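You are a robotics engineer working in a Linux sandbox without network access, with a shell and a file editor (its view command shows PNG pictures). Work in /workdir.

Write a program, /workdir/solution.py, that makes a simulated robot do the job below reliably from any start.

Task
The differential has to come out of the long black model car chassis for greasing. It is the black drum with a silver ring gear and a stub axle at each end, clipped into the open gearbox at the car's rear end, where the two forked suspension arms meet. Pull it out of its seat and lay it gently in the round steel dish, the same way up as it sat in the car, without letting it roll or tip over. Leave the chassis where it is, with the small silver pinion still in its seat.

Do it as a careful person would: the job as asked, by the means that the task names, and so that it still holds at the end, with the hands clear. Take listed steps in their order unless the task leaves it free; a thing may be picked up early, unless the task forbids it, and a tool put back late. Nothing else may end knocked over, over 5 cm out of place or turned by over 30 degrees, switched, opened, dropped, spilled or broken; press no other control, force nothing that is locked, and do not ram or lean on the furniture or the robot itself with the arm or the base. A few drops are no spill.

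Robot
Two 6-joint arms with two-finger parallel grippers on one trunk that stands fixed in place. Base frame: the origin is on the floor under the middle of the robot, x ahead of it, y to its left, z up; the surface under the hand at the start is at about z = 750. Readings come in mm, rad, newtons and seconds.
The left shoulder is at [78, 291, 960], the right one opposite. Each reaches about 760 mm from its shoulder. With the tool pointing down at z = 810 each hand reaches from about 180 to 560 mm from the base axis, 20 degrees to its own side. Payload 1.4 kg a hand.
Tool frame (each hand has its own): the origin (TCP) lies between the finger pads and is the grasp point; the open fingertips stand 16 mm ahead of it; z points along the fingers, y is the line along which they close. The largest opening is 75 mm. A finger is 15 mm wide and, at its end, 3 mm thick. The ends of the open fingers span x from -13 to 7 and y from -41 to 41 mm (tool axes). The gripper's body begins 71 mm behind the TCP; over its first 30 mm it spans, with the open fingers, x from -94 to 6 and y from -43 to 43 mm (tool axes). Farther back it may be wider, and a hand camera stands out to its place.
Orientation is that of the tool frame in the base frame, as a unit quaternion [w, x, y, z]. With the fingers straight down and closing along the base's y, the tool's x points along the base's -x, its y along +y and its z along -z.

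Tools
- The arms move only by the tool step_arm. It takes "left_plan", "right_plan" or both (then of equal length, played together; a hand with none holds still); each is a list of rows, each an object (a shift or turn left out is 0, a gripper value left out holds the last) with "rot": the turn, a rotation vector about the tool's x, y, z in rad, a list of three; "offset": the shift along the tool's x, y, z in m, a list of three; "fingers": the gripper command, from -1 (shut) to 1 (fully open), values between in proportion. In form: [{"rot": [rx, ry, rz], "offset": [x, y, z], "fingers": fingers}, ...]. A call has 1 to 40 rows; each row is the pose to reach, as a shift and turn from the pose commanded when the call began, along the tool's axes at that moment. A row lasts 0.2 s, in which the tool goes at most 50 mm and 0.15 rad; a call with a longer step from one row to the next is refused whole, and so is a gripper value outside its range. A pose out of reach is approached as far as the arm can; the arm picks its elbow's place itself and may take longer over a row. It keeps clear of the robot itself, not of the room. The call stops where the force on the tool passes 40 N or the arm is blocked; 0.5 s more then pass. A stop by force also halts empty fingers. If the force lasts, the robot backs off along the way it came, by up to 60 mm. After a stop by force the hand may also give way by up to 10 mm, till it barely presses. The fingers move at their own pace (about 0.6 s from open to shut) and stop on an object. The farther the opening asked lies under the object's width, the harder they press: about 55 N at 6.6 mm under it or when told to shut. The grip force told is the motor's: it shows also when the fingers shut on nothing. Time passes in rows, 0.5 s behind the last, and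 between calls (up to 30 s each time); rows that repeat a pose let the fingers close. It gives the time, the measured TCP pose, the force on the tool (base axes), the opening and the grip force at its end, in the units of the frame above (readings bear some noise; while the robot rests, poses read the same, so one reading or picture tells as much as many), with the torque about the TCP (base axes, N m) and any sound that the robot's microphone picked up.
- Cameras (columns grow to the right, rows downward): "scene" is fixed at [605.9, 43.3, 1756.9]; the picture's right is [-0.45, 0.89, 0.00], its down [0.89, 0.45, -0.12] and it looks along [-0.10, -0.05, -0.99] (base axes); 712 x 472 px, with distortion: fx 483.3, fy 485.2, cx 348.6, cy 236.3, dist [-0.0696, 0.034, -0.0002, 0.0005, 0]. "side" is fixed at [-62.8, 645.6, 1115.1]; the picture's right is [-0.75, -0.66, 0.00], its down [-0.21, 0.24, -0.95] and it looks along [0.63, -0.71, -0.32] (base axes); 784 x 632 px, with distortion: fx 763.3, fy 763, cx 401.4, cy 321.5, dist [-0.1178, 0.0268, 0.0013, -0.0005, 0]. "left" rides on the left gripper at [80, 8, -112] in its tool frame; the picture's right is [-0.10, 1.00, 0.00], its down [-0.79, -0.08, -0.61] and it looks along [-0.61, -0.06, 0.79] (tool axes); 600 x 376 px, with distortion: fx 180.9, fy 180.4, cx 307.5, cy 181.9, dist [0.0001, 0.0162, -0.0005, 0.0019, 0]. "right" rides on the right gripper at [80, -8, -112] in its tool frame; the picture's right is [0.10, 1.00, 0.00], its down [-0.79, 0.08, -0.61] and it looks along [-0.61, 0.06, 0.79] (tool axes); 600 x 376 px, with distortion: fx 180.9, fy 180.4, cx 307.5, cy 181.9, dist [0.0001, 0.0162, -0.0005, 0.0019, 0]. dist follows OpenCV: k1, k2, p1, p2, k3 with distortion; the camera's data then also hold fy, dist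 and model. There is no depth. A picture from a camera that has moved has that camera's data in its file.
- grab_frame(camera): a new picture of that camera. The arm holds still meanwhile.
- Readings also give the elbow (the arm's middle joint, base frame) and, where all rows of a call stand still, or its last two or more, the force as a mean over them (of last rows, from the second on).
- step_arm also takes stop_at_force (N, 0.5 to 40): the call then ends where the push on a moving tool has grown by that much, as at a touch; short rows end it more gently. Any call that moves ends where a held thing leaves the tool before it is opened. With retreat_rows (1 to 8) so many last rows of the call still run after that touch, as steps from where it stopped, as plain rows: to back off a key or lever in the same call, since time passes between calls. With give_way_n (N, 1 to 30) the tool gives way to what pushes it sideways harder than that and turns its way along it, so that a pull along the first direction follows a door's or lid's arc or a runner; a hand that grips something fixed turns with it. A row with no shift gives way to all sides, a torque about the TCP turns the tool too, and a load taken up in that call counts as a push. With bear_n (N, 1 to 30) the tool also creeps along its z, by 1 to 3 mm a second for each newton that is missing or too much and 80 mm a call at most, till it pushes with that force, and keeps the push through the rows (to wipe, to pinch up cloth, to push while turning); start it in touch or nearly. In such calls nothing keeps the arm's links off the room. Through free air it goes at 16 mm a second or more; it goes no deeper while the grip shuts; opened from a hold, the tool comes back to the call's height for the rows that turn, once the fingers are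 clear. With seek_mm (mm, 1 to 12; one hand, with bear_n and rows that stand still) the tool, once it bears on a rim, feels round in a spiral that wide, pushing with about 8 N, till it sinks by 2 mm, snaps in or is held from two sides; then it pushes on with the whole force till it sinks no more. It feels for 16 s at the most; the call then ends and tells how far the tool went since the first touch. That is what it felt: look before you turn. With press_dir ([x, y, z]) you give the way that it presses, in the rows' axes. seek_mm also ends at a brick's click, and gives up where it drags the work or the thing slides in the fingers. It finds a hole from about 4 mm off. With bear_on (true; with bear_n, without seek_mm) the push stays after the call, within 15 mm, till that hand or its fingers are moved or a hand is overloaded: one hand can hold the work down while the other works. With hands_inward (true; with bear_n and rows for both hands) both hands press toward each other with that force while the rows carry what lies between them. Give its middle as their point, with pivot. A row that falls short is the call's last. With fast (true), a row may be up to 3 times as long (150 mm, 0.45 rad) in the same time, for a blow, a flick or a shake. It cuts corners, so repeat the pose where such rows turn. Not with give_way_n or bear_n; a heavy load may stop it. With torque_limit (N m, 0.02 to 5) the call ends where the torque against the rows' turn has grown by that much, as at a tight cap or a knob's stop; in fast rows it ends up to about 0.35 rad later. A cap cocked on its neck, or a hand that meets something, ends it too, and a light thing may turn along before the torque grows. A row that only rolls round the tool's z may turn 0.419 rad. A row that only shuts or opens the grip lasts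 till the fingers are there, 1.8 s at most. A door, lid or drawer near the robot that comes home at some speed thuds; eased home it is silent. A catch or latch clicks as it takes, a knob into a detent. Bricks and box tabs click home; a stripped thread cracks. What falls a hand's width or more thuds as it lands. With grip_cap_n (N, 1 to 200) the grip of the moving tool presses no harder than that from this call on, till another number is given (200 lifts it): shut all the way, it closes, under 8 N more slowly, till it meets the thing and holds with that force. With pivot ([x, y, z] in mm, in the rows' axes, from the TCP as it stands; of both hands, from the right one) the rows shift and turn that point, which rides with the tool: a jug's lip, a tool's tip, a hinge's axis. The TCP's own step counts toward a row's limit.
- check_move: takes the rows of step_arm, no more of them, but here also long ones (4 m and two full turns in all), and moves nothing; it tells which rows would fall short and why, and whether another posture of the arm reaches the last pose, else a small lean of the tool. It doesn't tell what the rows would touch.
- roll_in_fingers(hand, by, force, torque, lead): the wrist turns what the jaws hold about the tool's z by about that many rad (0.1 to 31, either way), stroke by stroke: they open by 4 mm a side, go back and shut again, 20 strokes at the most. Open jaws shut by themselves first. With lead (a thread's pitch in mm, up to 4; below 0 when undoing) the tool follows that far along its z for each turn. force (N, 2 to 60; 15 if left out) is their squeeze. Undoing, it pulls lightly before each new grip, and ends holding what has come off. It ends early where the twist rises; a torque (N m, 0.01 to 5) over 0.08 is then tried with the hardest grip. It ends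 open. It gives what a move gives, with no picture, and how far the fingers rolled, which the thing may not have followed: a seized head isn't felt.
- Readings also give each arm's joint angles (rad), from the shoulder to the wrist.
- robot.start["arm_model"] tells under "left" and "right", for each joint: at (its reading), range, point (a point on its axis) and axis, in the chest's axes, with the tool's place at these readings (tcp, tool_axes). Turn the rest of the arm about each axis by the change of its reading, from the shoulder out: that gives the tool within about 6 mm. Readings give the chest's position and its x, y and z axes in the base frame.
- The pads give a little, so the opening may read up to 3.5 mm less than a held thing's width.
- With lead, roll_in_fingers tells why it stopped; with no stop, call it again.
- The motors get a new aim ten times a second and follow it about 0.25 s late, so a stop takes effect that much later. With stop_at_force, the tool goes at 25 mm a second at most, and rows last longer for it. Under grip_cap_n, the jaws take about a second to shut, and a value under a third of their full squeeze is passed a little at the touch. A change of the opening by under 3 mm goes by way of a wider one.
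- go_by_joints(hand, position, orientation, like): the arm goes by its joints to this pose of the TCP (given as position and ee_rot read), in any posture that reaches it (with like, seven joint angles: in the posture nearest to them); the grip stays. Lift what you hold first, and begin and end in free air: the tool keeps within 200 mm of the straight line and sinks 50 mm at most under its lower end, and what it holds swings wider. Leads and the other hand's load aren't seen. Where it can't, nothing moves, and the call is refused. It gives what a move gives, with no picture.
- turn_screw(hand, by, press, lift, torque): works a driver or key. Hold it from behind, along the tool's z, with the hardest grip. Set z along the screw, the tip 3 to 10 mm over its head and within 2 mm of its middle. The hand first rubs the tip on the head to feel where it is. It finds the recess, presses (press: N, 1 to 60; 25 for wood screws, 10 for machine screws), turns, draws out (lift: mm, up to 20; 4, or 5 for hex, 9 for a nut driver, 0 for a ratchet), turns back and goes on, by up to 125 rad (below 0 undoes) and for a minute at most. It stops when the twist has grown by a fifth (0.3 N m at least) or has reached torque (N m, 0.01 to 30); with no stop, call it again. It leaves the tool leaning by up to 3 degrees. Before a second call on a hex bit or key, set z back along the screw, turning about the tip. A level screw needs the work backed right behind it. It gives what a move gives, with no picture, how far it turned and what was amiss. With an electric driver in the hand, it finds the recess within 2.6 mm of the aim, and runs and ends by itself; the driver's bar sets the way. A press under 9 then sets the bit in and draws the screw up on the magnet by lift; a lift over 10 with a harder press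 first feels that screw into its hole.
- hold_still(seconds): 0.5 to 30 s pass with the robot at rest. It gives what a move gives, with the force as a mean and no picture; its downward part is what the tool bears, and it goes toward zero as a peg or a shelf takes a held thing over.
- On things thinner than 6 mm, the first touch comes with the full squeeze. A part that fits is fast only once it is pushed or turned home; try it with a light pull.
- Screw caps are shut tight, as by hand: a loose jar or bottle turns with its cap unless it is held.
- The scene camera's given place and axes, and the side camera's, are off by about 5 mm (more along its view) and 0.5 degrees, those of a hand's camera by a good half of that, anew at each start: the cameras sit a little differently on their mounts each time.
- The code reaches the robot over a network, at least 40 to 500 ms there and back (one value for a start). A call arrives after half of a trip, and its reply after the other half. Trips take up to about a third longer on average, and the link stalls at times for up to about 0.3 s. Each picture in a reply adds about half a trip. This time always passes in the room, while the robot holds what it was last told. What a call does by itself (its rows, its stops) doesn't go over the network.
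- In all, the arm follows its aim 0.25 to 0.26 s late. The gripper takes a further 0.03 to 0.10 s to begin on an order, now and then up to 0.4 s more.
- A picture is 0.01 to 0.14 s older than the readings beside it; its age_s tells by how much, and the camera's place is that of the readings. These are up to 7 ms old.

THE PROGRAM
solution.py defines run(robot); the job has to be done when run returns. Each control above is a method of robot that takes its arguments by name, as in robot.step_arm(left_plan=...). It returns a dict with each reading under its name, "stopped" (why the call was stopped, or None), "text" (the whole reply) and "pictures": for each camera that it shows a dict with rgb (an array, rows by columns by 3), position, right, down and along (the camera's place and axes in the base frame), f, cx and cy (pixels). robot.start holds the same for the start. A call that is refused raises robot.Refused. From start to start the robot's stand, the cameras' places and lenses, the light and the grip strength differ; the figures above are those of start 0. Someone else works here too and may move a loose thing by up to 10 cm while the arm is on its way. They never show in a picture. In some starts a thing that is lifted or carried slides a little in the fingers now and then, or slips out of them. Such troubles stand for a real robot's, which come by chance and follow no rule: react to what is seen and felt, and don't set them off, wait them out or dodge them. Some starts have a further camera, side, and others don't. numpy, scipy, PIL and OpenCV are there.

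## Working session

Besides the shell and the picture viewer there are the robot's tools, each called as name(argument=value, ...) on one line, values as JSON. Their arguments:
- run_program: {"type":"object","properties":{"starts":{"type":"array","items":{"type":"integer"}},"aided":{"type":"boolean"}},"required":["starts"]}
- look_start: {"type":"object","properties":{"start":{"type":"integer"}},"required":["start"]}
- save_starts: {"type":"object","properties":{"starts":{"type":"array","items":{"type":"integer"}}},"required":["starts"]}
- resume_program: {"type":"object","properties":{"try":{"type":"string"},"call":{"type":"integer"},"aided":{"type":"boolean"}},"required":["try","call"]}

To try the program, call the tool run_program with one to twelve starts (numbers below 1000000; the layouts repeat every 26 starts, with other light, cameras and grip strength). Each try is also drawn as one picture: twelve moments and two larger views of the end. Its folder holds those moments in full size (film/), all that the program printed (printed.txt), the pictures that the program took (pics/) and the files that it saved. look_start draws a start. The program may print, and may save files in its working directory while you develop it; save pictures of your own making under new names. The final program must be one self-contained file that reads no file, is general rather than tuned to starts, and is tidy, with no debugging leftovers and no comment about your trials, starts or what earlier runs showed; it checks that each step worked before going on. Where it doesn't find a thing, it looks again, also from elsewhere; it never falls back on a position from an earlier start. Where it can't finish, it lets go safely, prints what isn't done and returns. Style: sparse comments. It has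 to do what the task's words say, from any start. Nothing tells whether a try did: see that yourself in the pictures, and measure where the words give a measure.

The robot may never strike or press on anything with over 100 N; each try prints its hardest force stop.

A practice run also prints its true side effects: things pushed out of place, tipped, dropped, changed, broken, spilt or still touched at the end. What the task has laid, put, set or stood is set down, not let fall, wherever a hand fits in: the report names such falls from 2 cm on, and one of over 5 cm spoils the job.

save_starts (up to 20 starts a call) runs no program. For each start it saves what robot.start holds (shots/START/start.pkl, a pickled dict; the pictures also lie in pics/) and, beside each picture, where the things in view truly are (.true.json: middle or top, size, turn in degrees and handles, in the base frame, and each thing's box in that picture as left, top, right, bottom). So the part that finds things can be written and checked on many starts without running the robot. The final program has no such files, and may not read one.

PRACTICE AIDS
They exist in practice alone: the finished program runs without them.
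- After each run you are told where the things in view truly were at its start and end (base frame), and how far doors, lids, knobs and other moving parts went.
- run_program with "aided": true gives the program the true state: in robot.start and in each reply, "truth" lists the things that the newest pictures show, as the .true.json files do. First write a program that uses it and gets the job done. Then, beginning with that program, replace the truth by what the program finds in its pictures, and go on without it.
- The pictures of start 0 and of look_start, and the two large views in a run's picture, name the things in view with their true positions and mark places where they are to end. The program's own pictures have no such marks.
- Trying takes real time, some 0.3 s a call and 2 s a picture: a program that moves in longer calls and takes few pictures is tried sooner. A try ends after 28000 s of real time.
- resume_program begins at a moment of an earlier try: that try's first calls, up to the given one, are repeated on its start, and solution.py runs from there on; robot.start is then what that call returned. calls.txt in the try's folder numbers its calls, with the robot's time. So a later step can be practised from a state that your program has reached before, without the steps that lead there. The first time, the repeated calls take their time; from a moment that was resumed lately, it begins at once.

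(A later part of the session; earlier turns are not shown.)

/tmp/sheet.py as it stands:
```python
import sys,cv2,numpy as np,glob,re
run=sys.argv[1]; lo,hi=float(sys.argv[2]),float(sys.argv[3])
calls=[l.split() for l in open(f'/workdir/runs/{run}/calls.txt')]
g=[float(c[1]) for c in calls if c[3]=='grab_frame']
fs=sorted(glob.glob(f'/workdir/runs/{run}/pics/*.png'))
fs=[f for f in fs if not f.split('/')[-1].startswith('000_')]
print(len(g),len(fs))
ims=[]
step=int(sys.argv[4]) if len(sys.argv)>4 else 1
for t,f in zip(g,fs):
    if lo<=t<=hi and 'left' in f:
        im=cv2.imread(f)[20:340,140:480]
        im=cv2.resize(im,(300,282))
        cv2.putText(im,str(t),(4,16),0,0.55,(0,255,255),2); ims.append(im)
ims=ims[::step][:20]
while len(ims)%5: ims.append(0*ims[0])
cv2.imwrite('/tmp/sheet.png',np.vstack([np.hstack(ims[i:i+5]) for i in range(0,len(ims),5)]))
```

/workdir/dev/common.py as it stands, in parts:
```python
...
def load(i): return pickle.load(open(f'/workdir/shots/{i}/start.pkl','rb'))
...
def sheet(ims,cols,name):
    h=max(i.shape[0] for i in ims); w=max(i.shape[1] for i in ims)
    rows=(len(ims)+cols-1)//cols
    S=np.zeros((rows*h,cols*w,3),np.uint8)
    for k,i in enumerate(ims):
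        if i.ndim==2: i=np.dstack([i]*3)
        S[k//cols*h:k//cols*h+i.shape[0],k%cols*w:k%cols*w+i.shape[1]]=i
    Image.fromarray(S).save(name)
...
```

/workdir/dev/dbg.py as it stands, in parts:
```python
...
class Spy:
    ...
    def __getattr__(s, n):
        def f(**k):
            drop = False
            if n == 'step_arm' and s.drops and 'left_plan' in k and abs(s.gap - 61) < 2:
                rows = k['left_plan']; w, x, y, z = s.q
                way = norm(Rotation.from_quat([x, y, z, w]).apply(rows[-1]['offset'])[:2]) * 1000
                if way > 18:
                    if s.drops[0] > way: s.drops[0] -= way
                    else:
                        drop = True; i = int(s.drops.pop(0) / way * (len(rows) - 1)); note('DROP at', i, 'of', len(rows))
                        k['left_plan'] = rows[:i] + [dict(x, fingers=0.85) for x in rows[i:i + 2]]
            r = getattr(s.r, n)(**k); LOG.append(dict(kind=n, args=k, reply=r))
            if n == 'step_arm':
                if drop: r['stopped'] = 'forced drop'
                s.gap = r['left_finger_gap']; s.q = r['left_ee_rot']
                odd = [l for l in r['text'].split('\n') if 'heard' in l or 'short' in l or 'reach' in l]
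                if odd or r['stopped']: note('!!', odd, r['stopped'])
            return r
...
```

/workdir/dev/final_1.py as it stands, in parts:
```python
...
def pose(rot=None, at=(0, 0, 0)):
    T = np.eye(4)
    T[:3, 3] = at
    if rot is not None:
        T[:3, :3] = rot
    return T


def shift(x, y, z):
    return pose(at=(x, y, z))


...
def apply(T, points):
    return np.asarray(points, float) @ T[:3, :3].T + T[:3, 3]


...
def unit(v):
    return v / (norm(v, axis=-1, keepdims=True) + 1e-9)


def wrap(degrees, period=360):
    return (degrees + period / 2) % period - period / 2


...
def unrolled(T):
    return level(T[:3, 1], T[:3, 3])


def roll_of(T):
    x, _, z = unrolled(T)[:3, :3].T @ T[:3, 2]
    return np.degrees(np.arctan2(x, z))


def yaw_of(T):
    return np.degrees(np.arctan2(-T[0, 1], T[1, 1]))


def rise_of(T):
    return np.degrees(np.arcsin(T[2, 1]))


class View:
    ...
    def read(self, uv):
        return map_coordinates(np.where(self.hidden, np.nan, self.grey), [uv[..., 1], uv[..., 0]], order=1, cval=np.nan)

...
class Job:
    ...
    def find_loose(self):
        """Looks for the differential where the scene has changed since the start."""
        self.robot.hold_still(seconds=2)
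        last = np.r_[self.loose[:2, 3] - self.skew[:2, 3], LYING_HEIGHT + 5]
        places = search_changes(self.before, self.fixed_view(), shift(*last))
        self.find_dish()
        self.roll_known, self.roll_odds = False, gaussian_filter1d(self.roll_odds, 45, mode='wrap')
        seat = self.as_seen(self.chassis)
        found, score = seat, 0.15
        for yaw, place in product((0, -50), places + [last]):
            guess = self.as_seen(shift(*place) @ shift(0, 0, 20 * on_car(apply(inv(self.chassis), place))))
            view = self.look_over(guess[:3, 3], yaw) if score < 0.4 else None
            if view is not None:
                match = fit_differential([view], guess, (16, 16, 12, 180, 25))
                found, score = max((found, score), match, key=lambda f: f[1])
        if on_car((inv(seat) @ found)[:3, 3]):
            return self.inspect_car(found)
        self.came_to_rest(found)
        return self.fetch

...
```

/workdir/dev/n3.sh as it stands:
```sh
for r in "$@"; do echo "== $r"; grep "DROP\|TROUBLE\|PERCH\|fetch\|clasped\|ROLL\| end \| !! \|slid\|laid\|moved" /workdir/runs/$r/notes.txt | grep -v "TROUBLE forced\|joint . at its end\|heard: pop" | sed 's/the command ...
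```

```bash
cd /workdir; bash dev/n3.sh $(ls runs | grep ^053)
```

```text
== 053_start130
75.2 DROP at 12 of 22 
77.4 !! [] forced drop 
77.4 TROUBLE the left arm forced drop TRUE [359  86 764] yaw -3 rise 16 roll 15
94.9 fetch 0 [5, 16, 10, 14, 14] [  34. -166.  -12.] 
116.2 clasped 10.3 TRUE [358  86 765] yaw -6 rise 16 roll 27
116.2 slide [10. 20.] 20.0 20.0 TRUE [358  86 765] yaw -6 rise 16 roll 27
121.3 !! [] stopped in row 1 held thing left the tool;  
121.3 TROUBLE row 1 held thing left the tool TRUE [344 113 764] yaw 13 rise 16 roll -74
135.0 fetch 0 [17, 16, 15, 14, 14] [  17. -138.   -9.] 
156.7 clasped 32.2 TRUE [343 112 764] yaw 13 rise 16 roll -70
156.7 slide [21.  7.] 20.0 20.0 TRUE [343 112 764] yaw 13 rise 16 roll -70
160.6 !! [] stopped in row 1 held thing left the tool;  
160.6 TROUBLE row 1 held thing left the tool TRUE [334 138 764] yaw 9 rise 16 roll -69
177.3 fetch 0 [17, 16, 15, 14, 14] [   1. -111.   -4.] 
199.7 clasped 32.2 TRUE [334 138 764] yaw 9 rise 17 roll -69
199.7 slide [22.  0.] 20.0 20.0 TRUE [334 138 764] yaw 9 rise 17 roll -69
258.6 ROLL -46.31 False TRUE [443 307 764] yaw 3 rise 16 roll -69
274.4 clasped 61.4 TRUE [445 307 764] yaw 3 rise 16 roll -75
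316.0 ROLL -32.71 False TRUE [434 303 764] yaw -2 rise 16 roll -18
333.5 clasped 61.4 TRUE [434 303 764] yaw -2 rise 16 roll -18
381.6 ROLL 18.52 True TRUE [447 309 764] yaw 0 rise 16 roll 19
400.9 clasped 61.6 TRUE [447 310 764] yaw 0 rise 16 roll 14
408.9 moved 2.31 
428.1 laid [9.1, -0.1, -0.0, 2.8, 3.1, 0.8] TRUE [335 253 769] yaw 1 rise 9 roll -4
441.2 end (np.float64(0.0), np.True_) TRUE [336 250 768] yaw 0 rise 16 roll 0
== 053_start134
52.2 TROUBLE the differential has not come out TRUE [406  17 782] yaw 1 rise 3 roll -4
112.4 PERCH 4 0.12 [ 1.3 -4.6  0.1] -0.32 -2.18 TRUE [ 0 -5 -1] yaw 0 rise -1 roll 0
188.4 DROP at 11 of 33 
191.6 !! [] forced drop 
191.6 TROUBLE the left arm forced drop TRUE [335  87 764] yaw 3 rise 16 roll 0
206.3 fetch 0 [6, 15, 6, 3, 4] [  57. -113.  -23.] 
221.8 TROUBLE something is in the way of the left hand TRUE [334  87 764] yaw 1 rise 16 roll 0
237.7 fetch 1 [6, 16, 3, 3, 3] [  56. -112.  -20.] 
255.6 clasped 32.4 TRUE [333  88 764] yaw 6 rise 17 roll -2
255.6 slide [-22.  -1.] 2.61 14.85 TRUE [333  88 764] yaw 6 rise 17 roll -2
258.0 slid TRUE [320  90 764] yaw 6 rise 17 roll -2
312.8 ROLL -45.87 False TRUE [372 266 764] yaw 7 rise 17 roll -42
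329.5 clasped 61.2 TRUE [372 265 764] yaw 7 rise 16 roll -38
376.6 ROLL -4.75 True TRUE [379 267 764] yaw 0 rise 16 roll 0
391.5 clasped 61.4 TRUE [378 265 764] yaw 0 rise 16 roll 0
397.7 !! [] stopped in row 11 held thing left the tool;  
397.7 TROUBLE row 11 held thing left the tool TRUE [349 222 764] yaw -26 rise 16 roll 53
411.9 fetch 0 [8, 16, -3, -5, -2] [68. 23. -3.] 
427.2 clasped 10.3 TRUE [350 221 764] yaw -27 rise 16 roll 60
427.2 slide [22. -3.] 5.91 17.2 TRUE [350 221 764] yaw -27 rise 16 roll 60
429.6 slid TRUE [373 220 766] yaw -26 rise 16 roll 57
476.6 ROLL -49.02 False TRUE [379 264 764] yaw -1 rise 17 roll 69
489.5 clasped 61.4 TRUE [379 262 764] yaw -2 rise 16 roll 70
533.9 ROLL -39.94 False TRUE [377 265 764] yaw 1 rise 16 roll 109
548.0 clasped 61.2 TRUE [378 264 764] yaw 1 rise 16 roll 111
591.9 ROLL -54.12 False TRUE [368 265 764] yaw 16 rise 16 roll 91
608.7 clasped 61.2 TRUE [368 263 764] yaw 15 rise 17 roll 89
654.9 ROLL -34.02 False TRUE [381 268 764] yaw -2 rise 16 roll 143
669.5 clasped 61.4 TRUE [381 267 764] yaw -2 rise 16 roll 144
710.7 ROLL -3.47 True TRUE [384 266 764] yaw -1 rise 16 roll -179
726.3 clasped 61.4 TRUE [383 264 764] yaw -3 rise 17 roll -179
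733.2 moved 3.53 
749.5 laid [9.6, -0.9, -0.1, 3.4, 5.2, 0.9] TRUE [288 196 769] yaw -60 rise 10 roll 179
762.6 end (np.float64(12.614036883427449), np.True_) TRUE [286 195 768] yaw -59 rise 16 roll 177
== 053_start135
80.4 DROP at 15 of 22 
84.7 !! [] forced drop 
84.7 TROUBLE the left arm forced drop TRUE [377  96 764] yaw -76 rise 16 roll -127
102.7 fetch 0 [9, 5, 15, 14, 2] [  46. -111.   -3.] 
127.3 clasped 23.8 TRUE [378  89 764] yaw -85 rise 16 roll -91
127.3 slide [-21.   7.] 4.03 14.23 TRUE [378  89 764] yaw -85 rise 16 roll -91
130.0 slid TRUE [366  94 764] yaw -85 rise 16 roll -90
190.2 ROLL -97.34 False TRUE [380 319 764] yaw 3 rise 16 roll -91
207.8 clasped 61.4 TRUE [381 319 764] yaw 3 rise 16 roll -90
258.1 ROLL -40.78 False TRUE [385 318 764] yaw 0 rise 16 roll -37
276.9 clasped 61.4 TRUE [385 318 764] yaw 0 rise 16 roll -37
328.4 ROLL -0.12 True TRUE [384 318 764] yaw 1 rise 16 roll 0
349.5 clasped 61.4 TRUE [384 318 764] yaw 1 rise 16 roll 0
357.9 moved 3.1 
381.4 laid [8.9, -0.4, 0.0, 2.2, 3.2, 0.6] TRUE [335 204 769] yaw 2 rise 9 roll 0
395.5 end (np.float64(4.0), np.True_) TRUE [334 200 768] yaw 3 rise 16 roll 0
== 053_start136
61.7 TROUBLE the differential has not come out TRUE [455  68 782] yaw 0 rise 4 roll 0
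136.4 PERCH 4 0.11 [ 1.4 -4.9  1.6] -3.13 -0.36 TRUE [ 1 -5  0] yaw 0 rise 2 roll 0
215.3 DROP at 9 of 35 
218.2 !! [] forced drop 
218.2 TROUBLE the left arm forced drop TRUE [374 119 764] yaw 6 rise 16 roll 2
234.5 fetch 0 [6, 14, 4, 1, 7] [  47. -134.  -10.] 
257.4 clasped 9.0 TRUE [377 117 764] yaw 7 rise 17 roll 2
257.4 slide [-22.   3.] 13.59 20.0 TRUE [377 117 764] yaw 7 rise 17 roll 2
260.0 slid TRUE [364 119 764] yaw 7 rise 16 roll 2
262.9 !! [] stopped in row 8 held thing left the tool;  
262.9 TROUBLE row 8 held thing left the tool TRUE [344  91 764] yaw 21 rise 17 roll -31
279.2 fetch 0 [17, 16, 15, 14, 14] [  16. -163.   -8.] 
298.9 clasped 32.2 TRUE [344  91 764] yaw 21 rise 17 roll -27
298.9 slide [14. 17.] 20.0 20.0 TRUE [344  91 764] yaw 21 rise 17 roll -27
353.5 ROLL -55.29 False TRUE [406 341 764] yaw 8 rise 16 roll -51
369.0 clasped 61.4 TRUE [407 339 764] yaw 8 rise 16 roll -52
414.2 ROLL -1.62 True TRUE [415 342 764] yaw -2 rise 16 roll -4
430.8 clasped 61.4 TRUE [414 341 764] yaw -3 rise 17 roll 1
438.1 moved 3.08 
456.6 laid [9.2, -0.3, 0.0, 2.3, 2.2, 1.1] TRUE [335 252 769] yaw 0 rise 9 roll 0
469.0 end (np.float64(0.0), np.True_) TRUE [335 249 768] yaw 0 rise 16 roll 0
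== 053_start137
70.4 DROP at 13 of 20 
74.1 !! [] forced drop 
74.1 TROUBLE the left arm forced drop TRUE [297 132 767] yaw 8 rise 22 roll -7
89.7 fetch 0 [10, -3, 15, 14, -4] [ 16. -68.  -1.] 
108.1 clasped 31.9 TRUE [294 132 767] yaw 10 rise 22 roll -4
108.1 slide [  5. -22.] 0.83 6.77 TRUE [294 132 767] yaw 10 rise 22 roll -4
110.6 slid TRUE [300 113 770] yaw 11 rise 23 roll -4
117.2 !! [] stopped in row 12 held thing left the tool;  
117.2 TROUBLE row 12 held thing left the tool TRUE [335 175 776] yaw 63 rise 45 roll -46
164.0 fetch 0 [9, 11, 14, 14, -2] [ 59. -29.  -2.] 
167.8 TROUBLE the left camera has lost the differential TRUE [335 175 776] yaw 63 rise 45 roll -46
238.2 PERCH 4 -0.6 [32.5  7.4 -5.1] 141.02 13.71 TRUE [-71 153  -6] yaw 63 rise 45 roll -46
238.2 TROUBLE the differential is not to be found TRUE [335 175 776] yaw 63 rise 45 roll -46
316.0 PERCH 4 -0.58 [32.2  9.9 -1.8] 111.44 7.21 TRUE [-71 153  -6] yaw 63 rise 45 roll -46
316.0 TROUBLE the differential is not to be found TRUE [335 175 776] yaw 63 rise 45 roll -46
384.6 PERCH 4 -0.57 [33.3  8.1 -7.1] 158.78 11.67 TRUE [-71 153  -6] yaw 63 rise 45 roll -46
384.6 TROUBLE the differential is not to be found TRUE [335 175 776] yaw 63 rise 45 roll -46
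451.9 PERCH 4 -0.6 [29.   7.3 -8.8] -169.81 16.7 TRUE [-71 153  -6] yaw 63 rise 45 roll -46
451.9 TROUBLE the differential is not to be found TRUE [335 175 776] yaw 63 rise 45 roll -46
518.7 PERCH 4 -0.6 [30.9 10.2 -3.9] -176.65 4.18 TRUE [-71 153  -6] yaw 63 rise 45 roll -46
518.7 TROUBLE the differential is not to be found TRUE [335 175 776] yaw 63 rise 45 roll -46
587.8 PERCH 4 -0.6 [31.5  7.8 -8. ] 178.98 14.06 TRUE [-71 153  -6] yaw 63 rise 45 roll -46
587.8 TROUBLE the differential is not to be found TRUE [335 175 776] yaw 63 rise 45 roll -46
658.4 PERCH 4 -0.59 [28.6  7.6 -8.7] 176.59 15.43 TRUE [-71 153  -6] yaw 63 rise 45 roll -46
658.4 TROUBLE the differential is not to be found TRUE [335 175 776] yaw 63 rise 45 roll -46
726.6 PERCH 4 -0.61 [29.   7.8 -8.9] -170.21 16.06 TRUE [-71 153  -6] yaw 63 rise 45 roll -46
726.6 TROUBLE the differential is not to be found TRUE [335 175 776] yaw 63 rise 45 roll -46
793.6 PERCH 4 -0.6 [31.   8.2 -6.4] 159.36 17.48 TRUE [-71 153  -6] yaw 63 rise 45 roll -46
793.6 TROUBLE the differential is not to be found TRUE [335 175 776] yaw 63 rise 45 roll -46
860.3 PERCH 4 -0.59 [32.3  8.6 -8.4] -175.66 7.08 TRUE [-71 153  -6] yaw 63 rise 45 roll -46
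== 053_start138
64.4 !! [] stopped in row 5 held thing left the tool;  
64.4 TROUBLE row 5 held thing left the tool TRUE [455  21 783] yaw 0 rise 0 roll 4
114.7 PERCH 4 0.2 [ 0.6 -1.1  2.7] 0.11 -1.17 TRUE [ 0 -1  1] yaw 0 rise 0 roll 4
182.7 TROUBLE the differential has not come out TRUE [455  20 783] yaw 0 rise 0 roll 4
232.8 PERCH 4 0.13 [ 0.9 -0.1  2.2] 0.34 -0.96 TRUE [0 0 1] yaw 1 rise 0 roll 0
309.4 !! [] stopped in row 5 held thing left the tool;  
309.4 TROUBLE row 5 held thing left the tool TRUE [455  16 782] yaw 1 rise 0 roll 63
364.0 PERCH 4 0.14 [ 0.5 -4.6  0.8] -0.09 -0.72 TRUE [ 0 -4  0] yaw 1 rise 0 roll 63
439.5 DROP at 15 of 36 
443.6 !! [] forced drop 
443.6 TROUBLE the left arm forced drop TRUE [407 121 764] yaw -59 rise 17 roll -131
459.9 fetch 0 [5, 6, 1, 8, 14] [ 78. -89.  -0.] 
479.8 clasped 61.2 TRUE [412 112 764] yaw -72 rise 17 roll -89
479.8 slide [-3. 22.] 8.8 18.47 TRUE [412 112 764] yaw -72 rise 17 roll -89
482.3 slid TRUE [411 126 764] yaw -72 rise 17 roll -90
530.4 ROLL -52.56 False TRUE [385 324 764] yaw -6 rise 17 roll -21
545.1 clasped 61.2 TRUE [386 323 764] yaw -7 rise 17 roll -21
589.2 ROLL 51.89 True TRUE [382 323 764] yaw -6 rise 16 roll 51
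606.9 clasped 61.2 TRUE [381 323 764] yaw -6 rise 15 roll 54
614.9 moved 5.27 
639.8 laid [9.3, -1.4, -0.0, 4.4, 4.5, 1.0] TRUE [340 200 770] yaw -31 rise 5 roll 0
653.4 end (np.float64(0.0), np.True_) TRUE [337 196 768] yaw -31 rise 16 roll 0
== 053_start139
62.9 DROP at 13 of 22 
66.5 !! [] forced drop 
66.5 TROUBLE the left arm forced drop TRUE [362 171 764] yaw -22 rise 17 roll 84
81.6 fetch 0 [14, 11, 15, 14, 14] [ 35. -82.  -7.] 
97.5 clasped 28.9 TRUE [367 169 764] yaw -28 rise 17 roll 111
97.5 slide [22.  0.] 20.0 20.0 TRUE [367 169 764] yaw -28 rise 17 roll 111
144.2 ROLL 80.68 False TRUE [394 360 764] yaw 0 rise 16 roll 110
160.3 clasped 61.4 TRUE [394 360 764] yaw 0 rise 16 roll 110
203.9 ROLL 64.36 False TRUE [398 362 764] yaw 0 rise 16 roll 53
219.9 clasped 61.4 TRUE [397 362 764] yaw 0 rise 15 roll 53
261.3 ROLL -3.02 True TRUE [403 360 764] yaw 0 rise 16 roll 0
274.6 clasped 61.4 TRUE [403 359 764] yaw 0 rise 16 roll 0
281.9 moved 1.27 
299.1 laid [9.0, -0.4, -0.1, 1.3, 3.6, -0.1] TRUE [333 255 769] yaw 2 rise 9 roll 0
310.9 end (np.float64(0.0), np.True_) TRUE [332 252 768] yaw 1 rise 16 roll 0
== 053_start140
76.7 DROP at 13 of 21 
80.9 !! [] forced drop 
80.9 TROUBLE the left arm forced drop TRUE [277  50 764] yaw -156 rise 16 roll 53
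98.6 fetch 0 [17, 16, 15, 14, 14] [  -1. -155.  -11.] 
117.1 clasped 32.1 TRUE [274  48 764] yaw -161 rise 17 roll 70
117.1 slide [22.  0.] 20.0 20.0 TRUE [274  48 764] yaw -161 rise 17 roll 70
171.0 ROLL -42.89 False TRUE [373 280 764] yaw -3 rise 16 roll 89
188.7 clasped 61.4 TRUE [373 277 764] yaw -4 rise 16 roll 90
237.0 ROLL -37.25 False TRUE [369 279 764] yaw 2 rise 16 roll 126
255.8 clasped 61.5 TRUE [369 278 764] yaw 2 rise 16 roll 126
304.0 ROLL -32.59 False TRUE [370 280 764] yaw 2 rise 16 roll 160
321.6 clasped 61.4 TRUE [371 278 764] yaw 2 rise 16 roll 160
366.3 ROLL 16.03 True TRUE [372 281 764] yaw 0 rise 16 roll -160
384.6 clasped 61.5 TRUE [372 280 764] yaw 0 rise 16 roll -160
393.0 moved 2.51 
413.2 laid [9.0, -0.0, 0.1, 0.2, 4.5, -0.7] TRUE [284 203 769] yaw -59 rise 9 roll 179
427.8 end (np.float64(0.0), np.True_) TRUE [281 201 768] yaw -59 rise 16 roll -178
```

```bash
cd /workdir; grep -c "has not come out" runs/0[2-5]*/printed.txt | grep -v ":0"; cat > /tmp/d.py <<'E'
import pickle,sys,numpy as np
from scipy.spatial.transform import Rotation as R
L=pickle.load(open(f'/workdir/runs/{sys.argv[1]}/log.pkl','rb')); lo,hi=map(float,sys.argv[2:4]); t=0
for e in L:
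    if e['kind']=='step_arm':
        r=e['reply']; t=r['clock']
        if lo<t<hi:
            T={q['name']:q for q in r.get('truth',[])}
            g=T.get('crown gear'); c=T.get('pinion in its bearings')
            print(t,list(e['args'])[0][:1],len(list(e['args'].values())[0]),r['left_position'],r['left_finger_gap'],r['left_grip_force'],r['left_ft_force'],'| R',r['right_position'],'|',g and g['pivot'],c and c['centre'],[l for l in r['text'].split('\n') if 'heard' in l])
    elif e['kind']=='note' and lo<t<hi and e['a'][0] in('car','GRIP','PRESS','TROUBLE'): print('   ',*e['a'])
E
python3 /tmp/d.py 053_start134 30 58; python3 /tmp/d.py 053_start136 42 64
```

```text
runs/029_start45/printed.txt:1
runs/033_start67/printed.txt:1
runs/049_start217/printed.txt:1
runs/053_start134/printed.txt:1
runs/053_start136/printed.txt:1
runs/053_start138/printed.txt:1
30.5 l 4 [397.3, 7.3, 817.6] 69.1 0.1 [1.7, 0.3, 0.6] | R [319.8, -75.6, 825.8] | [406.0, 22.0, 782.0] [432.0, 21.0, 782.0] []
    car left near 205 [-2.2, -0.3, 25.7] [0.0, 0.1, 0.0, -1.1, 0.2, 0.4]
32.0 l 4 [397.7, 7.3, 810.1] 69.1 0.1 [0.0, 0.8, 1.3] | R [319.8, -75.6, 825.8] | [406.0, 22.0, 782.0] [432.0, 21.0, 782.0] []
    car left near 197 [-1.9, -0.5, 18.2] [-0.0, 0.0, -0.0, -0.2, 0.4, -0.2]
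33.6 l 4 [396.5, 7.8, 800.2] 69.1 0.1 [-0.6, 0.9, 1.4] | R [319.8, -75.7, 825.9] | [406.0, 22.0, 782.0] [432.0, 21.0, 782.0] []
    car left near 179 [-3.1, -0.2, 8.6] [0.1, -0.0, 0.1, -0.5, 0.8, -0.2]
35.5 l 5 [396.2, 7.5, 799.4] 61.7 50.0 [-1.9, 1.9, 2.1] | R [319.8, -75.7, 825.9] | [406.0, 21.0, 782.0] [432.0, 21.0, 782.0] []
    car left near 187 [-3.2, 0.4, 7.8] [0.0, -0.0, 0.1, 0.0, -0.6, 0.0]
    GRIP 61.7 [0.1, 0.5, 0.1, -1.2, 0.4, -1.0]
38.0 r 7 [396.2, 7.6, 799.4] 61.7 50.5 [-1.4, 2.3, 2.3] | R [343.7, -3.5, 822.9] | [406.0, 21.0, 782.0] [432.0, 21.0, 782.0] []
    car right near 127 [-57.5, -28.1, 37.8] [-0.2, 0.0, -0.0, -1.0, 0.1, 0.3]
39.4 r 3 [396.2, 7.6, 799.4] 61.7 49.6 [-1.7, 2.2, 1.3] | R [353.3, 15.3, 806.3] | [406.0, 21.0, 782.0] [432.0, 21.0, 782.0] []
    car right near 126 [-48.6, -9.0, 21.7] [0.1, -0.0, -0.1, 1.2, -0.6, -0.8]
41.3 r 6 [396.3, 7.6, 799.4] 61.7 49.9 [-0.9, 1.7, 2.3] | R [354.0, 15.3, 793.0] | [406.0, 22.0, 782.0] [432.0, 21.0, 782.0] []
43.3 r 7 [396.4, 7.7, 799.3] 61.7 50.1 [-0.9, 2.4, 1.6] | R [354.2, 15.9, 790.8] | [406.0, 22.0, 782.0] [432.0, 21.0, 782.0] []
    PRESS [-1.8 -0.6 -9. ]
44.6 l 4 [396.6, 8.3, 799.6] 61.7 50.4 [-3.2, 3.9, -0.5] | R [354.2, 15.9, 790.8] | [406.0, 22.0, 782.0] [432.0, 21.0, 782.0] []
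46.0 l 4 [396.6, 9.1, 800.2] 61.7 49.5 [-2.4, 2.1, -0.9] | R [354.2, 15.9, 790.8] | [406.0, 22.0, 782.0] [432.0, 21.0, 782.0] ['heard: pop']
47.4 l 4 [396.2, 9.3, 802.6] 61.7 49.6 [-2.5, 2.0, -1.2] | R [353.9, 16.2, 790.8] | [405.0, 22.0, 785.0] [432.0, 21.0, 782.0] []
48.7 l 4 [396.0, 10.2, 803.9] 61.7 50.0 [-1.0, 0.9, -1.3] | R [353.9, 16.2, 790.8] | [404.0, 23.0, 786.0] [432.0, 21.0, 782.0] []
50.1 l 4 [395.7, 10.8, 805.6] 61.7 50.2 [-1.6, 0.1, -2.3] | R [354.0, 16.2, 790.8] | [403.0, 23.0, 788.0] [432.0, 21.0, 782.0] []
52.2 l 5 [396.3, 11.6, 819.6] 4.8 50.1 [2.0, -1.1, -0.2] | R [354.0, 16.2, 790.8] | [406.0, 17.0, 782.0] [432.0, 21.0, 782.0] []
    car left near 201 [-4.0, 3.8, 27.6] [0.1, -0.1, -0.2, 1.7, -0.7, 0.6]
    TROUBLE the differential has not come out
55.5 r 13 [395.3, 8.7, 819.7] 4.8 49.8 [2.6, -2.1, -1.3] | R [300.3, -129.5, 797.9] | [404.0, 13.0, 782.0] [430.0, 17.0, 782.0] []
57.7 r 8 [395.4, 8.6, 819.8] 4.8 50.3 [2.7, -1.5, 0.0] | R [268.4, -199.0, 879.6] | [404.0, 13.0, 782.0] [430.0, 17.0, 782.0] []
44.8 r 7 [451.0, 67.7, 795.3] 61.4 55.1 [-1.6, 1.9, 1.2] | R [392.8, 49.5, 822.2] | [456.0, 72.0, 782.0] [482.0, 71.0, 782.0] []
    car right near 126 [-55.7, -27.1, 33.4] [-0.4, 0.1, -0.1, -3.7, -1.1, 1.4]
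46.5 r 3 [451.0, 67.8, 795.3] 61.4 55.1 [-1.7, 2.1, 2.3] | R [401.7, 66.8, 810.0] | [456.0, 72.0, 782.0] [482.0, 71.0, 782.0] []
    car right near 126 [-46.8, -10.1, 21.1] [0.2, 0.1, 0.1, -0.1, 0.1, -0.1]
48.9 r 6 [451.0, 67.8, 795.3] 61.4 54.7 [-2.2, 1.7, 2.4] | R [401.5, 67.1, 795.7] | [456.0, 72.0, 782.0] [482.0, 71.0, 782.0] []
51.0 r 7 [451.1, 67.8, 795.2] 61.4 55.5 [-1.7, 1.7, 0.9] | R [401.1, 68.2, 793.5] | [456.0, 72.0, 782.0] [482.0, 71.0, 782.0] []
    PRESS [-1.6 -1.4 -9.4]
52.5 l 4 [450.8, 68.3, 796.3] 61.4 55.0 [-5.8, 3.2, 0.8] | R [401.1, 68.2, 793.5] | [456.0, 72.0, 783.0] [482.0, 71.0, 782.0] ['heard: pop']
54.0 l 4 [450.8, 70.0, 796.7] 61.4 55.0 [-3.1, 0.9, -1.0] | R [400.9, 68.5, 793.5] | [455.0, 72.0, 783.0] [481.0, 71.0, 782.0] []
55.5 l 4 [450.4, 70.6, 797.8] 61.4 54.4 [-2.8, 2.0, -1.0] | R [400.2, 68.8, 793.5] | [454.0, 73.0, 784.0] [481.0, 72.0, 782.0] []
57.0 l 4 [449.8, 70.5, 800.1] 61.4 55.0 [-2.1, 1.9, -1.4] | R [400.2, 68.8, 793.5] | [454.0, 74.0, 786.0] [481.0, 72.0, 782.0] []
58.5 l 4 [449.7, 71.5, 800.7] 61.4 54.4 [-0.8, -0.7, -2.9] | R [400.2, 68.9, 793.5] | [453.0, 74.0, 787.0] [481.0, 72.0, 782.0] []
60.0 l 4 [449.9, 71.1, 803.9] 61.4 54.9 [-0.1, 0.3, -2.3] | R [400.3, 68.9, 793.5] | [454.0, 74.0, 790.0] [481.0, 72.0, 782.0] []
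61.7 l 5 [453.9, 71.5, 818.1] 4.6 54.6 [5.0, -2.0, -0.9] | R [400.4, 68.9, 793.6] | [455.0, 68.0, 782.0] [481.0, 72.0, 782.0] []
    car left near 220 [1.7, 3.3, 31.2] [-0.1, -0.1, -0.2, -0.5, 0.2, 0.1]
    TROUBLE the differential has not come out
```

```bash
cd /workdir; cat > /tmp/drops.py <<'E'
import pickle,sys,glob,numpy as np,runpy
from scipy.spatial.transform import Rotation as R
S=runpy.run_path('/workdir/dev/final_1.py'); globals().update({k:S[k] for k in 'pose unit yaw_of roll_of rise_of wrap unrolled apply shift'.split()})
inv=np.linalg.inv
def td(truth):
    g=[t for t in truth if t['name']=='crown gear']
    if not g: return None
    g=g[0]; y=-unit(np.array(g['axis'])); z=np.subtract(g['handles'][0],g['pivot']); z=unit(z-y*(z@y))
    return pose(np.c_[np.cross(y,z),y,z],g['pivot'])
def H(r):
    w,x,y,z=r['left_ee_rot']; return pose(R.from_quat([x,y,z,w]).as_matrix(),r['left_position'])
out=[]
for f in sorted(glob.glob('runs/0[2-9]*/log.pkl')):
    try: L=pickle.load(open(f,'rb'))
    except Exception: continue
    st=[e['reply'] for e in L if e['kind'] in('step_arm','hold_still') and 'truth' in e['reply']]
    if not st: continue
    dish=[t for r in st for t in r['truth'] if 'dish' in t['name']]
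    for i,r in enumerate(st):
        s=r['stopped'] or ''
        if 'left the tool' in s or 'forced' in s:
            j=i-1
            while j>0 and td(st[j]['truth']) is None: j-=1
            D0=td(st[j]['truth']); nxt=[td(q['truth']) for q in st[i+1:i+5]]; nxt=[d for d in nxt if d is not None]
            if D0 is None or not nxt: continue
            D1=nxt[-1]; H0,H1=H(st[j]),H(r); off=D0[:3,3]-(H0@shift(0,0,9))[:3,3]
            C=H1@inv(H0)@D0
            d=dish[0].get('centre',dish[0].get('middle'))
            out.append(dict(run=f.split('/')[1],t=r['clock'],forced='forced' in s,gap=st[i-1]['left_finger_gap'],C=C,D1=D1,D0=D0,move=H1[:3,3]-H(st[i-1])[:3,3],dish=np.array(d),s=s))
pickle.dump(out,open('/tmp/drops.pkl','wb')); print(len(out))
E
python3 /tmp/drops.py; cat > /tmp/dr2.py <<'E'
exec(open('/tmp/drops.py').read().split('out=[]')[0])
out=pickle.load(open('/tmp/drops.pkl','rb'))
for o in sorted(out,key=lambda o:o['forced']):
    C,D=o['C'],o['D1']; U=unrolled(C); dy=wrap(yaw_of(D)-yaw_of(C)); dr=wrap(roll_of(D)-roll_of(C))
    Y=S['turn']('z',yaw_of(C)+dy/2)
    disp=Y[:3,:3].T@(apply(D,(0,7,0))-apply(C,(0,7,0))); mv=Y[:3,:3].T@o['move']
    if D[2,3]>781: continue
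    print(o['run'][:3],o['run'][9:].rjust(3),'F' if o['forced'] else 'N','gap%3d'%o['gap'],'mv',mv[:2].round().astype(int),'disp',disp.round().astype(int),'dish %3d'%np.linalg.norm(D[:2,3]-o['dish'][:2]),'rise %d'%rise_of(D),'dyaw %4d'%dy,'droll %4d'%dr,'err %4d'%wrap(dr+2.7*dy))
E
python3 /tmp/dr2.py
```

```text
86
022  19 N gap 61 mv [90 99] disp [-61  99 -59] dish 110 rise 16 dyaw  155 droll -110 err  -49
024  22 N gap 61 mv [21  3] disp [  2 -18 -18] dish 127 rise 16 dyaw    0 droll  -16 err  -18
025  25 N gap 32 mv [-4  2] disp [  2  -6 -34] dish  19 rise 16 dyaw   12 droll    0 err   35
025  25 N gap 61 mv [-5  2] disp [-10   2 -41] dish 120 rise 17 dyaw   10 droll  -18 err    9
026  32 N gap 32 mv [ -2 141] disp [-84 -39 -55] dish 119 rise 16 dyaw -157 droll -114 err  179
026  32 N gap 61 mv [-5  0] disp [ -2  -2 -42] dish 137 rise 16 dyaw    4 droll    2 err   13
027  33 N gap 32 mv [-52  29] disp [ 37 -12 -33] dish  93 rise 16 dyaw   -7 droll   13 err   -6
027  33 N gap 51 mv [0 0] disp [-1 -4 -2] dish 123 rise 16 dyaw    0 droll   -4 err   -2
027  33 N gap 12 mv [-1 -1] disp [-15 -13  -1] dish 143 rise 16 dyaw   42 droll  -84 err   31
027  35 N gap 32 mv [ 43 -27] disp [-36  47 -51] dish 307 rise 16 dyaw   44 droll  -33 err   86
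027  37 N gap 32 mv [4 4] disp [ 27 -10 -32] dish 130 rise 16 dyaw  -28 droll   97 err   19
027  37 N gap 32 mv [100 -24] disp [-152   88  -47] dish 194 rise 16 dyaw   81 droll -157 err   62
033  87 N gap 61 mv [-5  0] disp [ -4  -8 -29] dish 119 rise 16 dyaw    0 droll    4 err    2
033  87 N gap 61 mv [-7 -1] disp [ -2 -27 -29] dish 104 rise 16 dyaw   -2 droll   -4 err  -12
035 103 N gap 61 mv [ 0 -1] disp [ -4 -13 -44] dish 102 rise 17 dyaw    8 droll    3 err   25
036 106 N gap  0 mv [0 0] disp [0 0 0] dish 221 rise 16 dyaw    0 droll    4 err    3
036 107 N gap 61 mv [-90   5] disp [197 -15 -42] dish 230 rise 16 dyaw  115 droll   20 err  -27
036 107 N gap 32 mv [1 0] disp [ -2   0 -24] dish 231 rise 16 dyaw   -3 droll   -4 err  -13
037 110 N gap  0 mv [0 1] disp [-2 -1  0] dish 117 rise 16 dyaw    0 droll   -4 err   -1
037 110 N gap 41 mv [ 0 -1] disp [-7  1 -1] dish 118 rise 16 dyaw    8 droll  -30 err   -7
037 115 N gap 61 mv [-5  2] disp [-30 -12 -33] dish  87 rise 16 dyaw   27 droll  -91 err  -16
037 118 N gap 61 mv [-27 -82] disp [  1  35 -42] dish  73 rise -13 dyaw   19 droll    4 err   57
049 215 N gap 61 mv [-6  1] disp [  0  -7 -28] dish 120 rise 16 dyaw   -3 droll   -4 err  -14
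051 215 N gap 61 mv [   8 -115] disp [ -3  29 -27] dish  32 rise 38 dyaw   15 droll    2 err   43
051 215 N gap  0 mv [2 1] disp [-2  0 -1] dish  33 rise 40 dyaw    0 droll    0 err    0
051 215 N gap 61 mv [1 1] disp [ 15 -17 -20] dish 120 rise 16 dyaw  -15 droll   47 err    6
053 130 N gap  0 mv [0 0] disp [-17 -21   0] dish 137 rise 16 dyaw   14 droll  -60 err  -21
053 130 N gap  0 mv [ 0 -1] disp [-1  1  0] dish 112 rise 16 dyaw    0 droll    0 err    1
053 134 N gap 61 mv [-20 -73] disp [ 23  25 -46] dish  72 rise 16 dyaw   14 droll   48 err   87
053 136 N gap  9 mv [-11  10] disp [-16 -33 -30] dish 159 rise 17 dyaw   14 droll  -32 err    7
053 137 N gap 31 mv [85 25] disp [-24   1 -28] dish  60 rise 45 dyaw   56 droll  -39 err  113
023  21 F gap 61 mv [-85 108] disp [ 15 -34 -58] dish 117 rise 16 dyaw   -8 droll   17 err   -4
023  22 F gap 61 mv [ 32 123] disp [-27  -6 -58] dish 100 rise 17 dyaw  100 droll  -17 err -107
023  23 F gap 61 mv [-80 112] disp [  6 -30 -59] dish 110 rise 16 dyaw    0 droll    0 err   -1
024  19 F gap 61 mv [-46 118] disp [-18 -35 -59] dish 120 rise 17 dyaw   28 droll  -64 err   11
024  22 F gap 61 mv [-119   25] disp [-64 -61 -62] dish  77 rise 16 dyaw  -87 droll -165 err  -42
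025  22 F gap 61 mv [-80 104] disp [ 11 -30 -59] dish 115 rise 17 dyaw   -5 droll    2 err  -11
025  24 F gap 61 mv [-169   40] disp [103  -6 -60] dish 138 rise 16 dyaw  -80 droll -110 err   31
025  25 F gap 61 mv [-125  169] disp [  8  -4 -57] dish  16 rise -31 dyaw    0 droll    0 err   -2
025  26 F gap 61 mv [-77 110] disp [  7 -26 -60] dish 108 rise 16 dyaw    0 droll    1 err    0
026  32 F gap 61 mv [-33  47] disp [-79 -20 -55] dish 246 rise -15 dyaw  109 droll   70 err    7
027  33 F gap 61 mv [-52 -60] disp [-65   9 -60] dish 113 rise 17 dyaw  -99 droll  163 err -105
027  34 F gap 61 mv [-13 110] disp [ -2 -17 -37] dish  70 rise 22 dyaw   -1 droll    1 err   -2
027  35 F gap 61 mv [-36  45] disp [-167  -12  -57] dish 310 rise 16 dyaw  104 droll   69 err   -6
027  37 F gap 61 mv [77 82] disp [-109  -31  -41] dish 157 rise 17 dyaw   95 droll   31 err  -70
036 105 F gap 61 mv [-67  39] disp [-64 -42 -60] dish 245 rise 16 dyaw   65 droll   36 err -146
036 106 F gap 61 mv [-2 31] disp [ -1 -43 -42] dish 184 rise 16 dyaw    0 droll    5 err    2
036 108 F gap 61 mv [-133   44] disp [ 34 -51 -40] dish  94 rise 16 dyaw  -31 droll   91 err    6
036 110 F gap 61 mv [-100   95] disp [ 80 -24 -37] dish 113 rise 16 dyaw  -74 droll -128 err   30
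036 114 F gap 61 mv [-167   69] disp [ -3 -21 -35] dish  14 rise 16 dyaw    2 droll    0 err    6
037 106 F gap 61 mv [ 6 31] disp [-14 -35 -38] dish 186 rise 16 dyaw   11 droll   -6 err   25
037 110 F gap 60 mv [-103   93] disp [ 80 -26 -30] dish 114 rise 16 dyaw  -73 droll -127 err   33
037 115 F gap 61 mv [-13  60] disp [  8 -50 -35] dish 165 rise 16 dyaw   -6 droll    1 err  -15
037 118 F gap 61 mv [-109   84] disp [ 36 -71 -38] dish 115 rise 16 dyaw    5 droll   54 err   70
053 130 F gap 61 mv [-11  48] disp [  6 -37 -34] dish 166 rise 16 dyaw   -3 droll   20 err   10
053 134 F gap 61 mv [ 28 111] disp [ -9 -38 -35] dish 125 rise 16 dyaw    3 droll   10 err   20
053 135 F gap 61 mv [-115   84] disp [ 90 -23 -39] dish 121 rise 17 dyaw  -85 droll  -90 err   38
053 136 F gap 61 mv [23 90] disp [ -7 -32 -37] dish 138 rise 16 dyaw    5 droll    7 err   23
053 137 F gap 61 mv [ 22 126] disp [ -8 -22 -34] dish  70 rise 22 dyaw  -14 droll   -7 err  -47
053 138 F gap 61 mv [-78 124] disp [ 73 -27 -38] dish 119 rise 16 dyaw  -73 droll -143 err   19
053 139 F gap 61 mv [-48 119] disp [ 33 -27 -40] dish  89 rise 16 dyaw  -29 droll  110 err   31
053 140 F gap 61 mv [-123  -48] disp [117  -6 -40] dish 151 rise 17 dyaw -117 droll   72 err  116
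```

```bash
cd /workdir; sed -i "s/C=C,D1=D1/Hs=H(st[i-1]),H1=H1,C=C,D1=D1/" /tmp/drops.py; python3 /tmp/drops.py; cat > /tmp/dr3.py <<'E'
exec(open('/tmp/drops.py').read().split('out=[]')[0])
twist,untwist,turn=S['twist'],S['untwist'],S['turn']
out=[o for o in pickle.load(open('/tmp/drops.pkl','rb')) if o['D1'][2,3]<781 and o['gap']>5]
def feats(lag,yg=7):
    rows=[]
    for o in out:
        x=untwist(inv(o['Hs'])@o['H1']); d=np.linalg.norm(x[3:])
        Hd=o['Hs']@twist(x*max(0,1-lag/max(d,1))); C=Hd@inv(o['H1'])@o['C']; D=o['D1']
        dy=wrap(yaw_of(D)-yaw_of(C)); dr=wrap(roll_of(D)-roll_of(C))
        Y=turn('z',yaw_of(C)+dy/2)
        disp=Y[:3,:3].T@(apply(D,(0,yg,0))-apply(C,(0,yg,0)))
        arc=disp[0]/np.sinc(dy/360)
        rows.append((dy,np.degrees(arc/16.5),dr,disp[1]))
    return np.array(rows)
res=[]
for lag in (0,20,25,30,35,40,45):
    F=feats(lag)
    for a in np.arange(0,3.6,0.1):
        for b in np.arange(0,1.2,0.05):
            e=wrap(F[:,2]+a*F[:,0]-b*F[:,1]); res.append((np.mean(1-np.cos(np.radians(e))),lag,round(a,1),round(b,2),(abs(e)>60).sum(),(abs(e)>80).sum(),len(e)))
res.sort()
for r in res[:8]: print(r)
print([r for r in res if r[1]==0 and r[2]==2.7 and r[3]==0]); print([r for r in res if r[3]==0][:2])
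_,lag,a,b,*_=res[0]; F=feats(lag); e=wrap(F[:,2]+a*F[:,0]-b*F[:,1])
for o,f,q in zip(out,F,e):
    if abs(q)>40: print(o['run'],o['forced'],o['gap'],f.round(),round(q),(o['D1']-o['C'])[2,3].round(),o['C'][:3,3].round())
E
python3 /tmp/dr3.py
```

```text
86
(np.float64(0.173030540848863), 25, np.float64(0.9), np.float64(0.7), np.int64(5), np.int64(3), 57)
(np.float64(0.17488857718134507), 20, np.float64(0.9), np.float64(0.7), np.int64(5), np.int64(3), 57)
(np.float64(0.1749748863643753), 25, np.float64(1.0), np.float64(0.7), np.int64(5), np.int64(4), 57)
(np.float64(0.1758357583775728), 20, np.float64(0.8), np.float64(0.7), np.int64(6), np.int64(3), 57)
(np.float64(0.17591651849762513), 25, np.float64(0.8), np.float64(0.7), np.int64(4), np.int64(3), 57)
(np.float64(0.17861490488334353), 20, np.float64(1.0), np.float64(0.7), np.int64(5), np.int64(4), 57)
(np.float64(0.17948764778911455), 25, np.float64(0.9), np.float64(0.75), np.int64(4), np.int64(4), 57)
(np.float64(0.18068132024534816), 25, np.float64(0.8), np.float64(0.75), np.int64(6), np.int64(4), 57)
[(np.float64(0.29415193269277995), 0, np.float64(2.7), np.float64(0.0), np.int64(11), np.int64(8), 57)]
[(np.float64(0.20388373713235725), 45, np.float64(3.0), np.float64(0.0), np.int64(7), np.int64(4), 57), (np.float64(0.20601554079129242), 40, np.float64(3.0), np.float64(0.0), np.int64(7), np.int64(4), 57)]
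022_start19 False 61.5 [ 156. -211. -110.  118.] 178 -60.0 [378. 132. 824.]
023_start22 True 61.4 [100. -82. -18.  19.] 130 -60.0 [384. 127. 824.]
026_start32 True 61.5 [ 110. -381.   71.    0.] 76 -53.0 [399.  75. 822.]
027_start33 True 61.7 [ -99. -321.  163.   -9.] -61 -62.0 [327.  23. 826.]
027_start35 True 61.4 [ 105. -730.   70.    8.] -45 -59.0 [399.  71. 823.]
027_start37 False 32.1 [  75. -466. -159.   88.] -125 -47.0 [345. 161. 811.]
036_start105 True 61.6 [  65. -313.   37.  -30.] -45 -62.0 [328.  22. 826.]
036_start114 True 61.5 [ -6. -84.   1. -11.] 55 -35.0 [295. 195. 803.]
053_start136 False 9.0 [ 14. -86. -31. -25.] 42 -30.0 [350. 127. 794.]
```

```bash
cd /workdir; awk '$1>116 && $1<240' runs/053_start137/notes.txt | grep "diff\|changes\|rest\|plan" | cut -c1-140; python3 /tmp/sheet.py 053_start137 118 215;  python3 - <<'E'
import cv2
im=cv2.imread('/tmp/sheet.png'); cv2.imwrite('/tmp/sheet.png',im[:282*3])
E
```

```text
129.2 changes [[329.0, 165.0, 769.0], [269.0, 387.0, 769.0], [391.0, 27.0, 769.0]] [0.17499999701976776, 0.17299999296665192, 0.068999998271
133.2 diff -0.05 [18.9, 20.1, 95.1, 46.4, 52.1, 18.4] rise 24 
137.3 diff -0.05 [19.4, 21.0, 96.1, 46.1, 52.8, 15.4] rise 25 
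142.6 diff -0.21 [-2.3, -9.4, 145.9, 25.6, -7.5, 21.7] rise -6 
146.5 diff -0.04 [19.1, 20.5, 95.7, 44.5, 49.3, 19.4] rise 24 
150.7 diff 0.02 [40.5, 24.1, 59.8, -7.7, -4.6, -2.6] rise 44 
155.0 diff -0.45 [1.1, 0.0, 88.6, 53.7, 8.3, 23.4] rise 0 
160.2 diff -0.32 [1.3, -17.9, -171.6, 30.4, -9.3, -28.4] rise 12 
164.0 diff 0.15 [43.9, 24.9, 56.9, -18.1, -19.4, -0.3] rise 47 
164.0 rest [43.4, 24.9, 56.1, 331.7, 172.4, 769.9] rolled -151.82 -102.77 TRUE [335 175 776] yaw 63 rise 45 roll -46
164.0 plan grip [0.0, 0.0, -30.3, 332.6, 171.9, 775.5] 
167.8 diff -0.08 [0.1, 2.7, 2.4, -0.2, -21.4, -7.6] rise 48 
167.8 TROUBLE the left camera has lost the differential TRUE [335 175 776] yaw 63 rise 45 roll -46
178.0 changes [[328.0, 165.0, 769.0], [274.0, 375.0, 769.0], [390.0, 25.0, 769.0]] [0.17599999904632568, 0.1289999932050705, 0.0729999989271
181.9 diff -0.04 [23.4, 25.3, 94.6, 43.5, 52.2, 15.8] rise 30 
186.2 diff -0.04 [15.6, 18.4, 101.6, 44.1, 52.5, 14.4] rise 21 
191.3 diff -0.11 [0.1, 9.8, 178.4, 36.1, -48.9, 18.7] rise 6 
195.2 diff -0.04 [16.7, 18.8, 98.7, 41.6, 49.3, 15.7] rise 22 
199.3 diff -0.04 [50.0, 2.9, 6.4, -26.2, 20.5, 18.8] rise 49 
203.6 diff -0.31 [64.2, 28.5, 42.9, -21.3, -35.9, 21.6] rise 67 
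208.8 diff -0.01 [33.1, -50.5, -106.2, 71.9, 0.5, 9.8] rise 51 
212.7 diff -0.08 [39.5, 63.1, 103.3, -8.5, 13.7, -4.1] rise 63 
238.2 diff -0.6 [6.0, 16.9, 140.2, 32.5, 7.4, -5.1] rise 13 
238.2 TROUBLE the differential is not to be found TRUE [335 175 776] yaw 63 rise 45 roll -46
166 166
```

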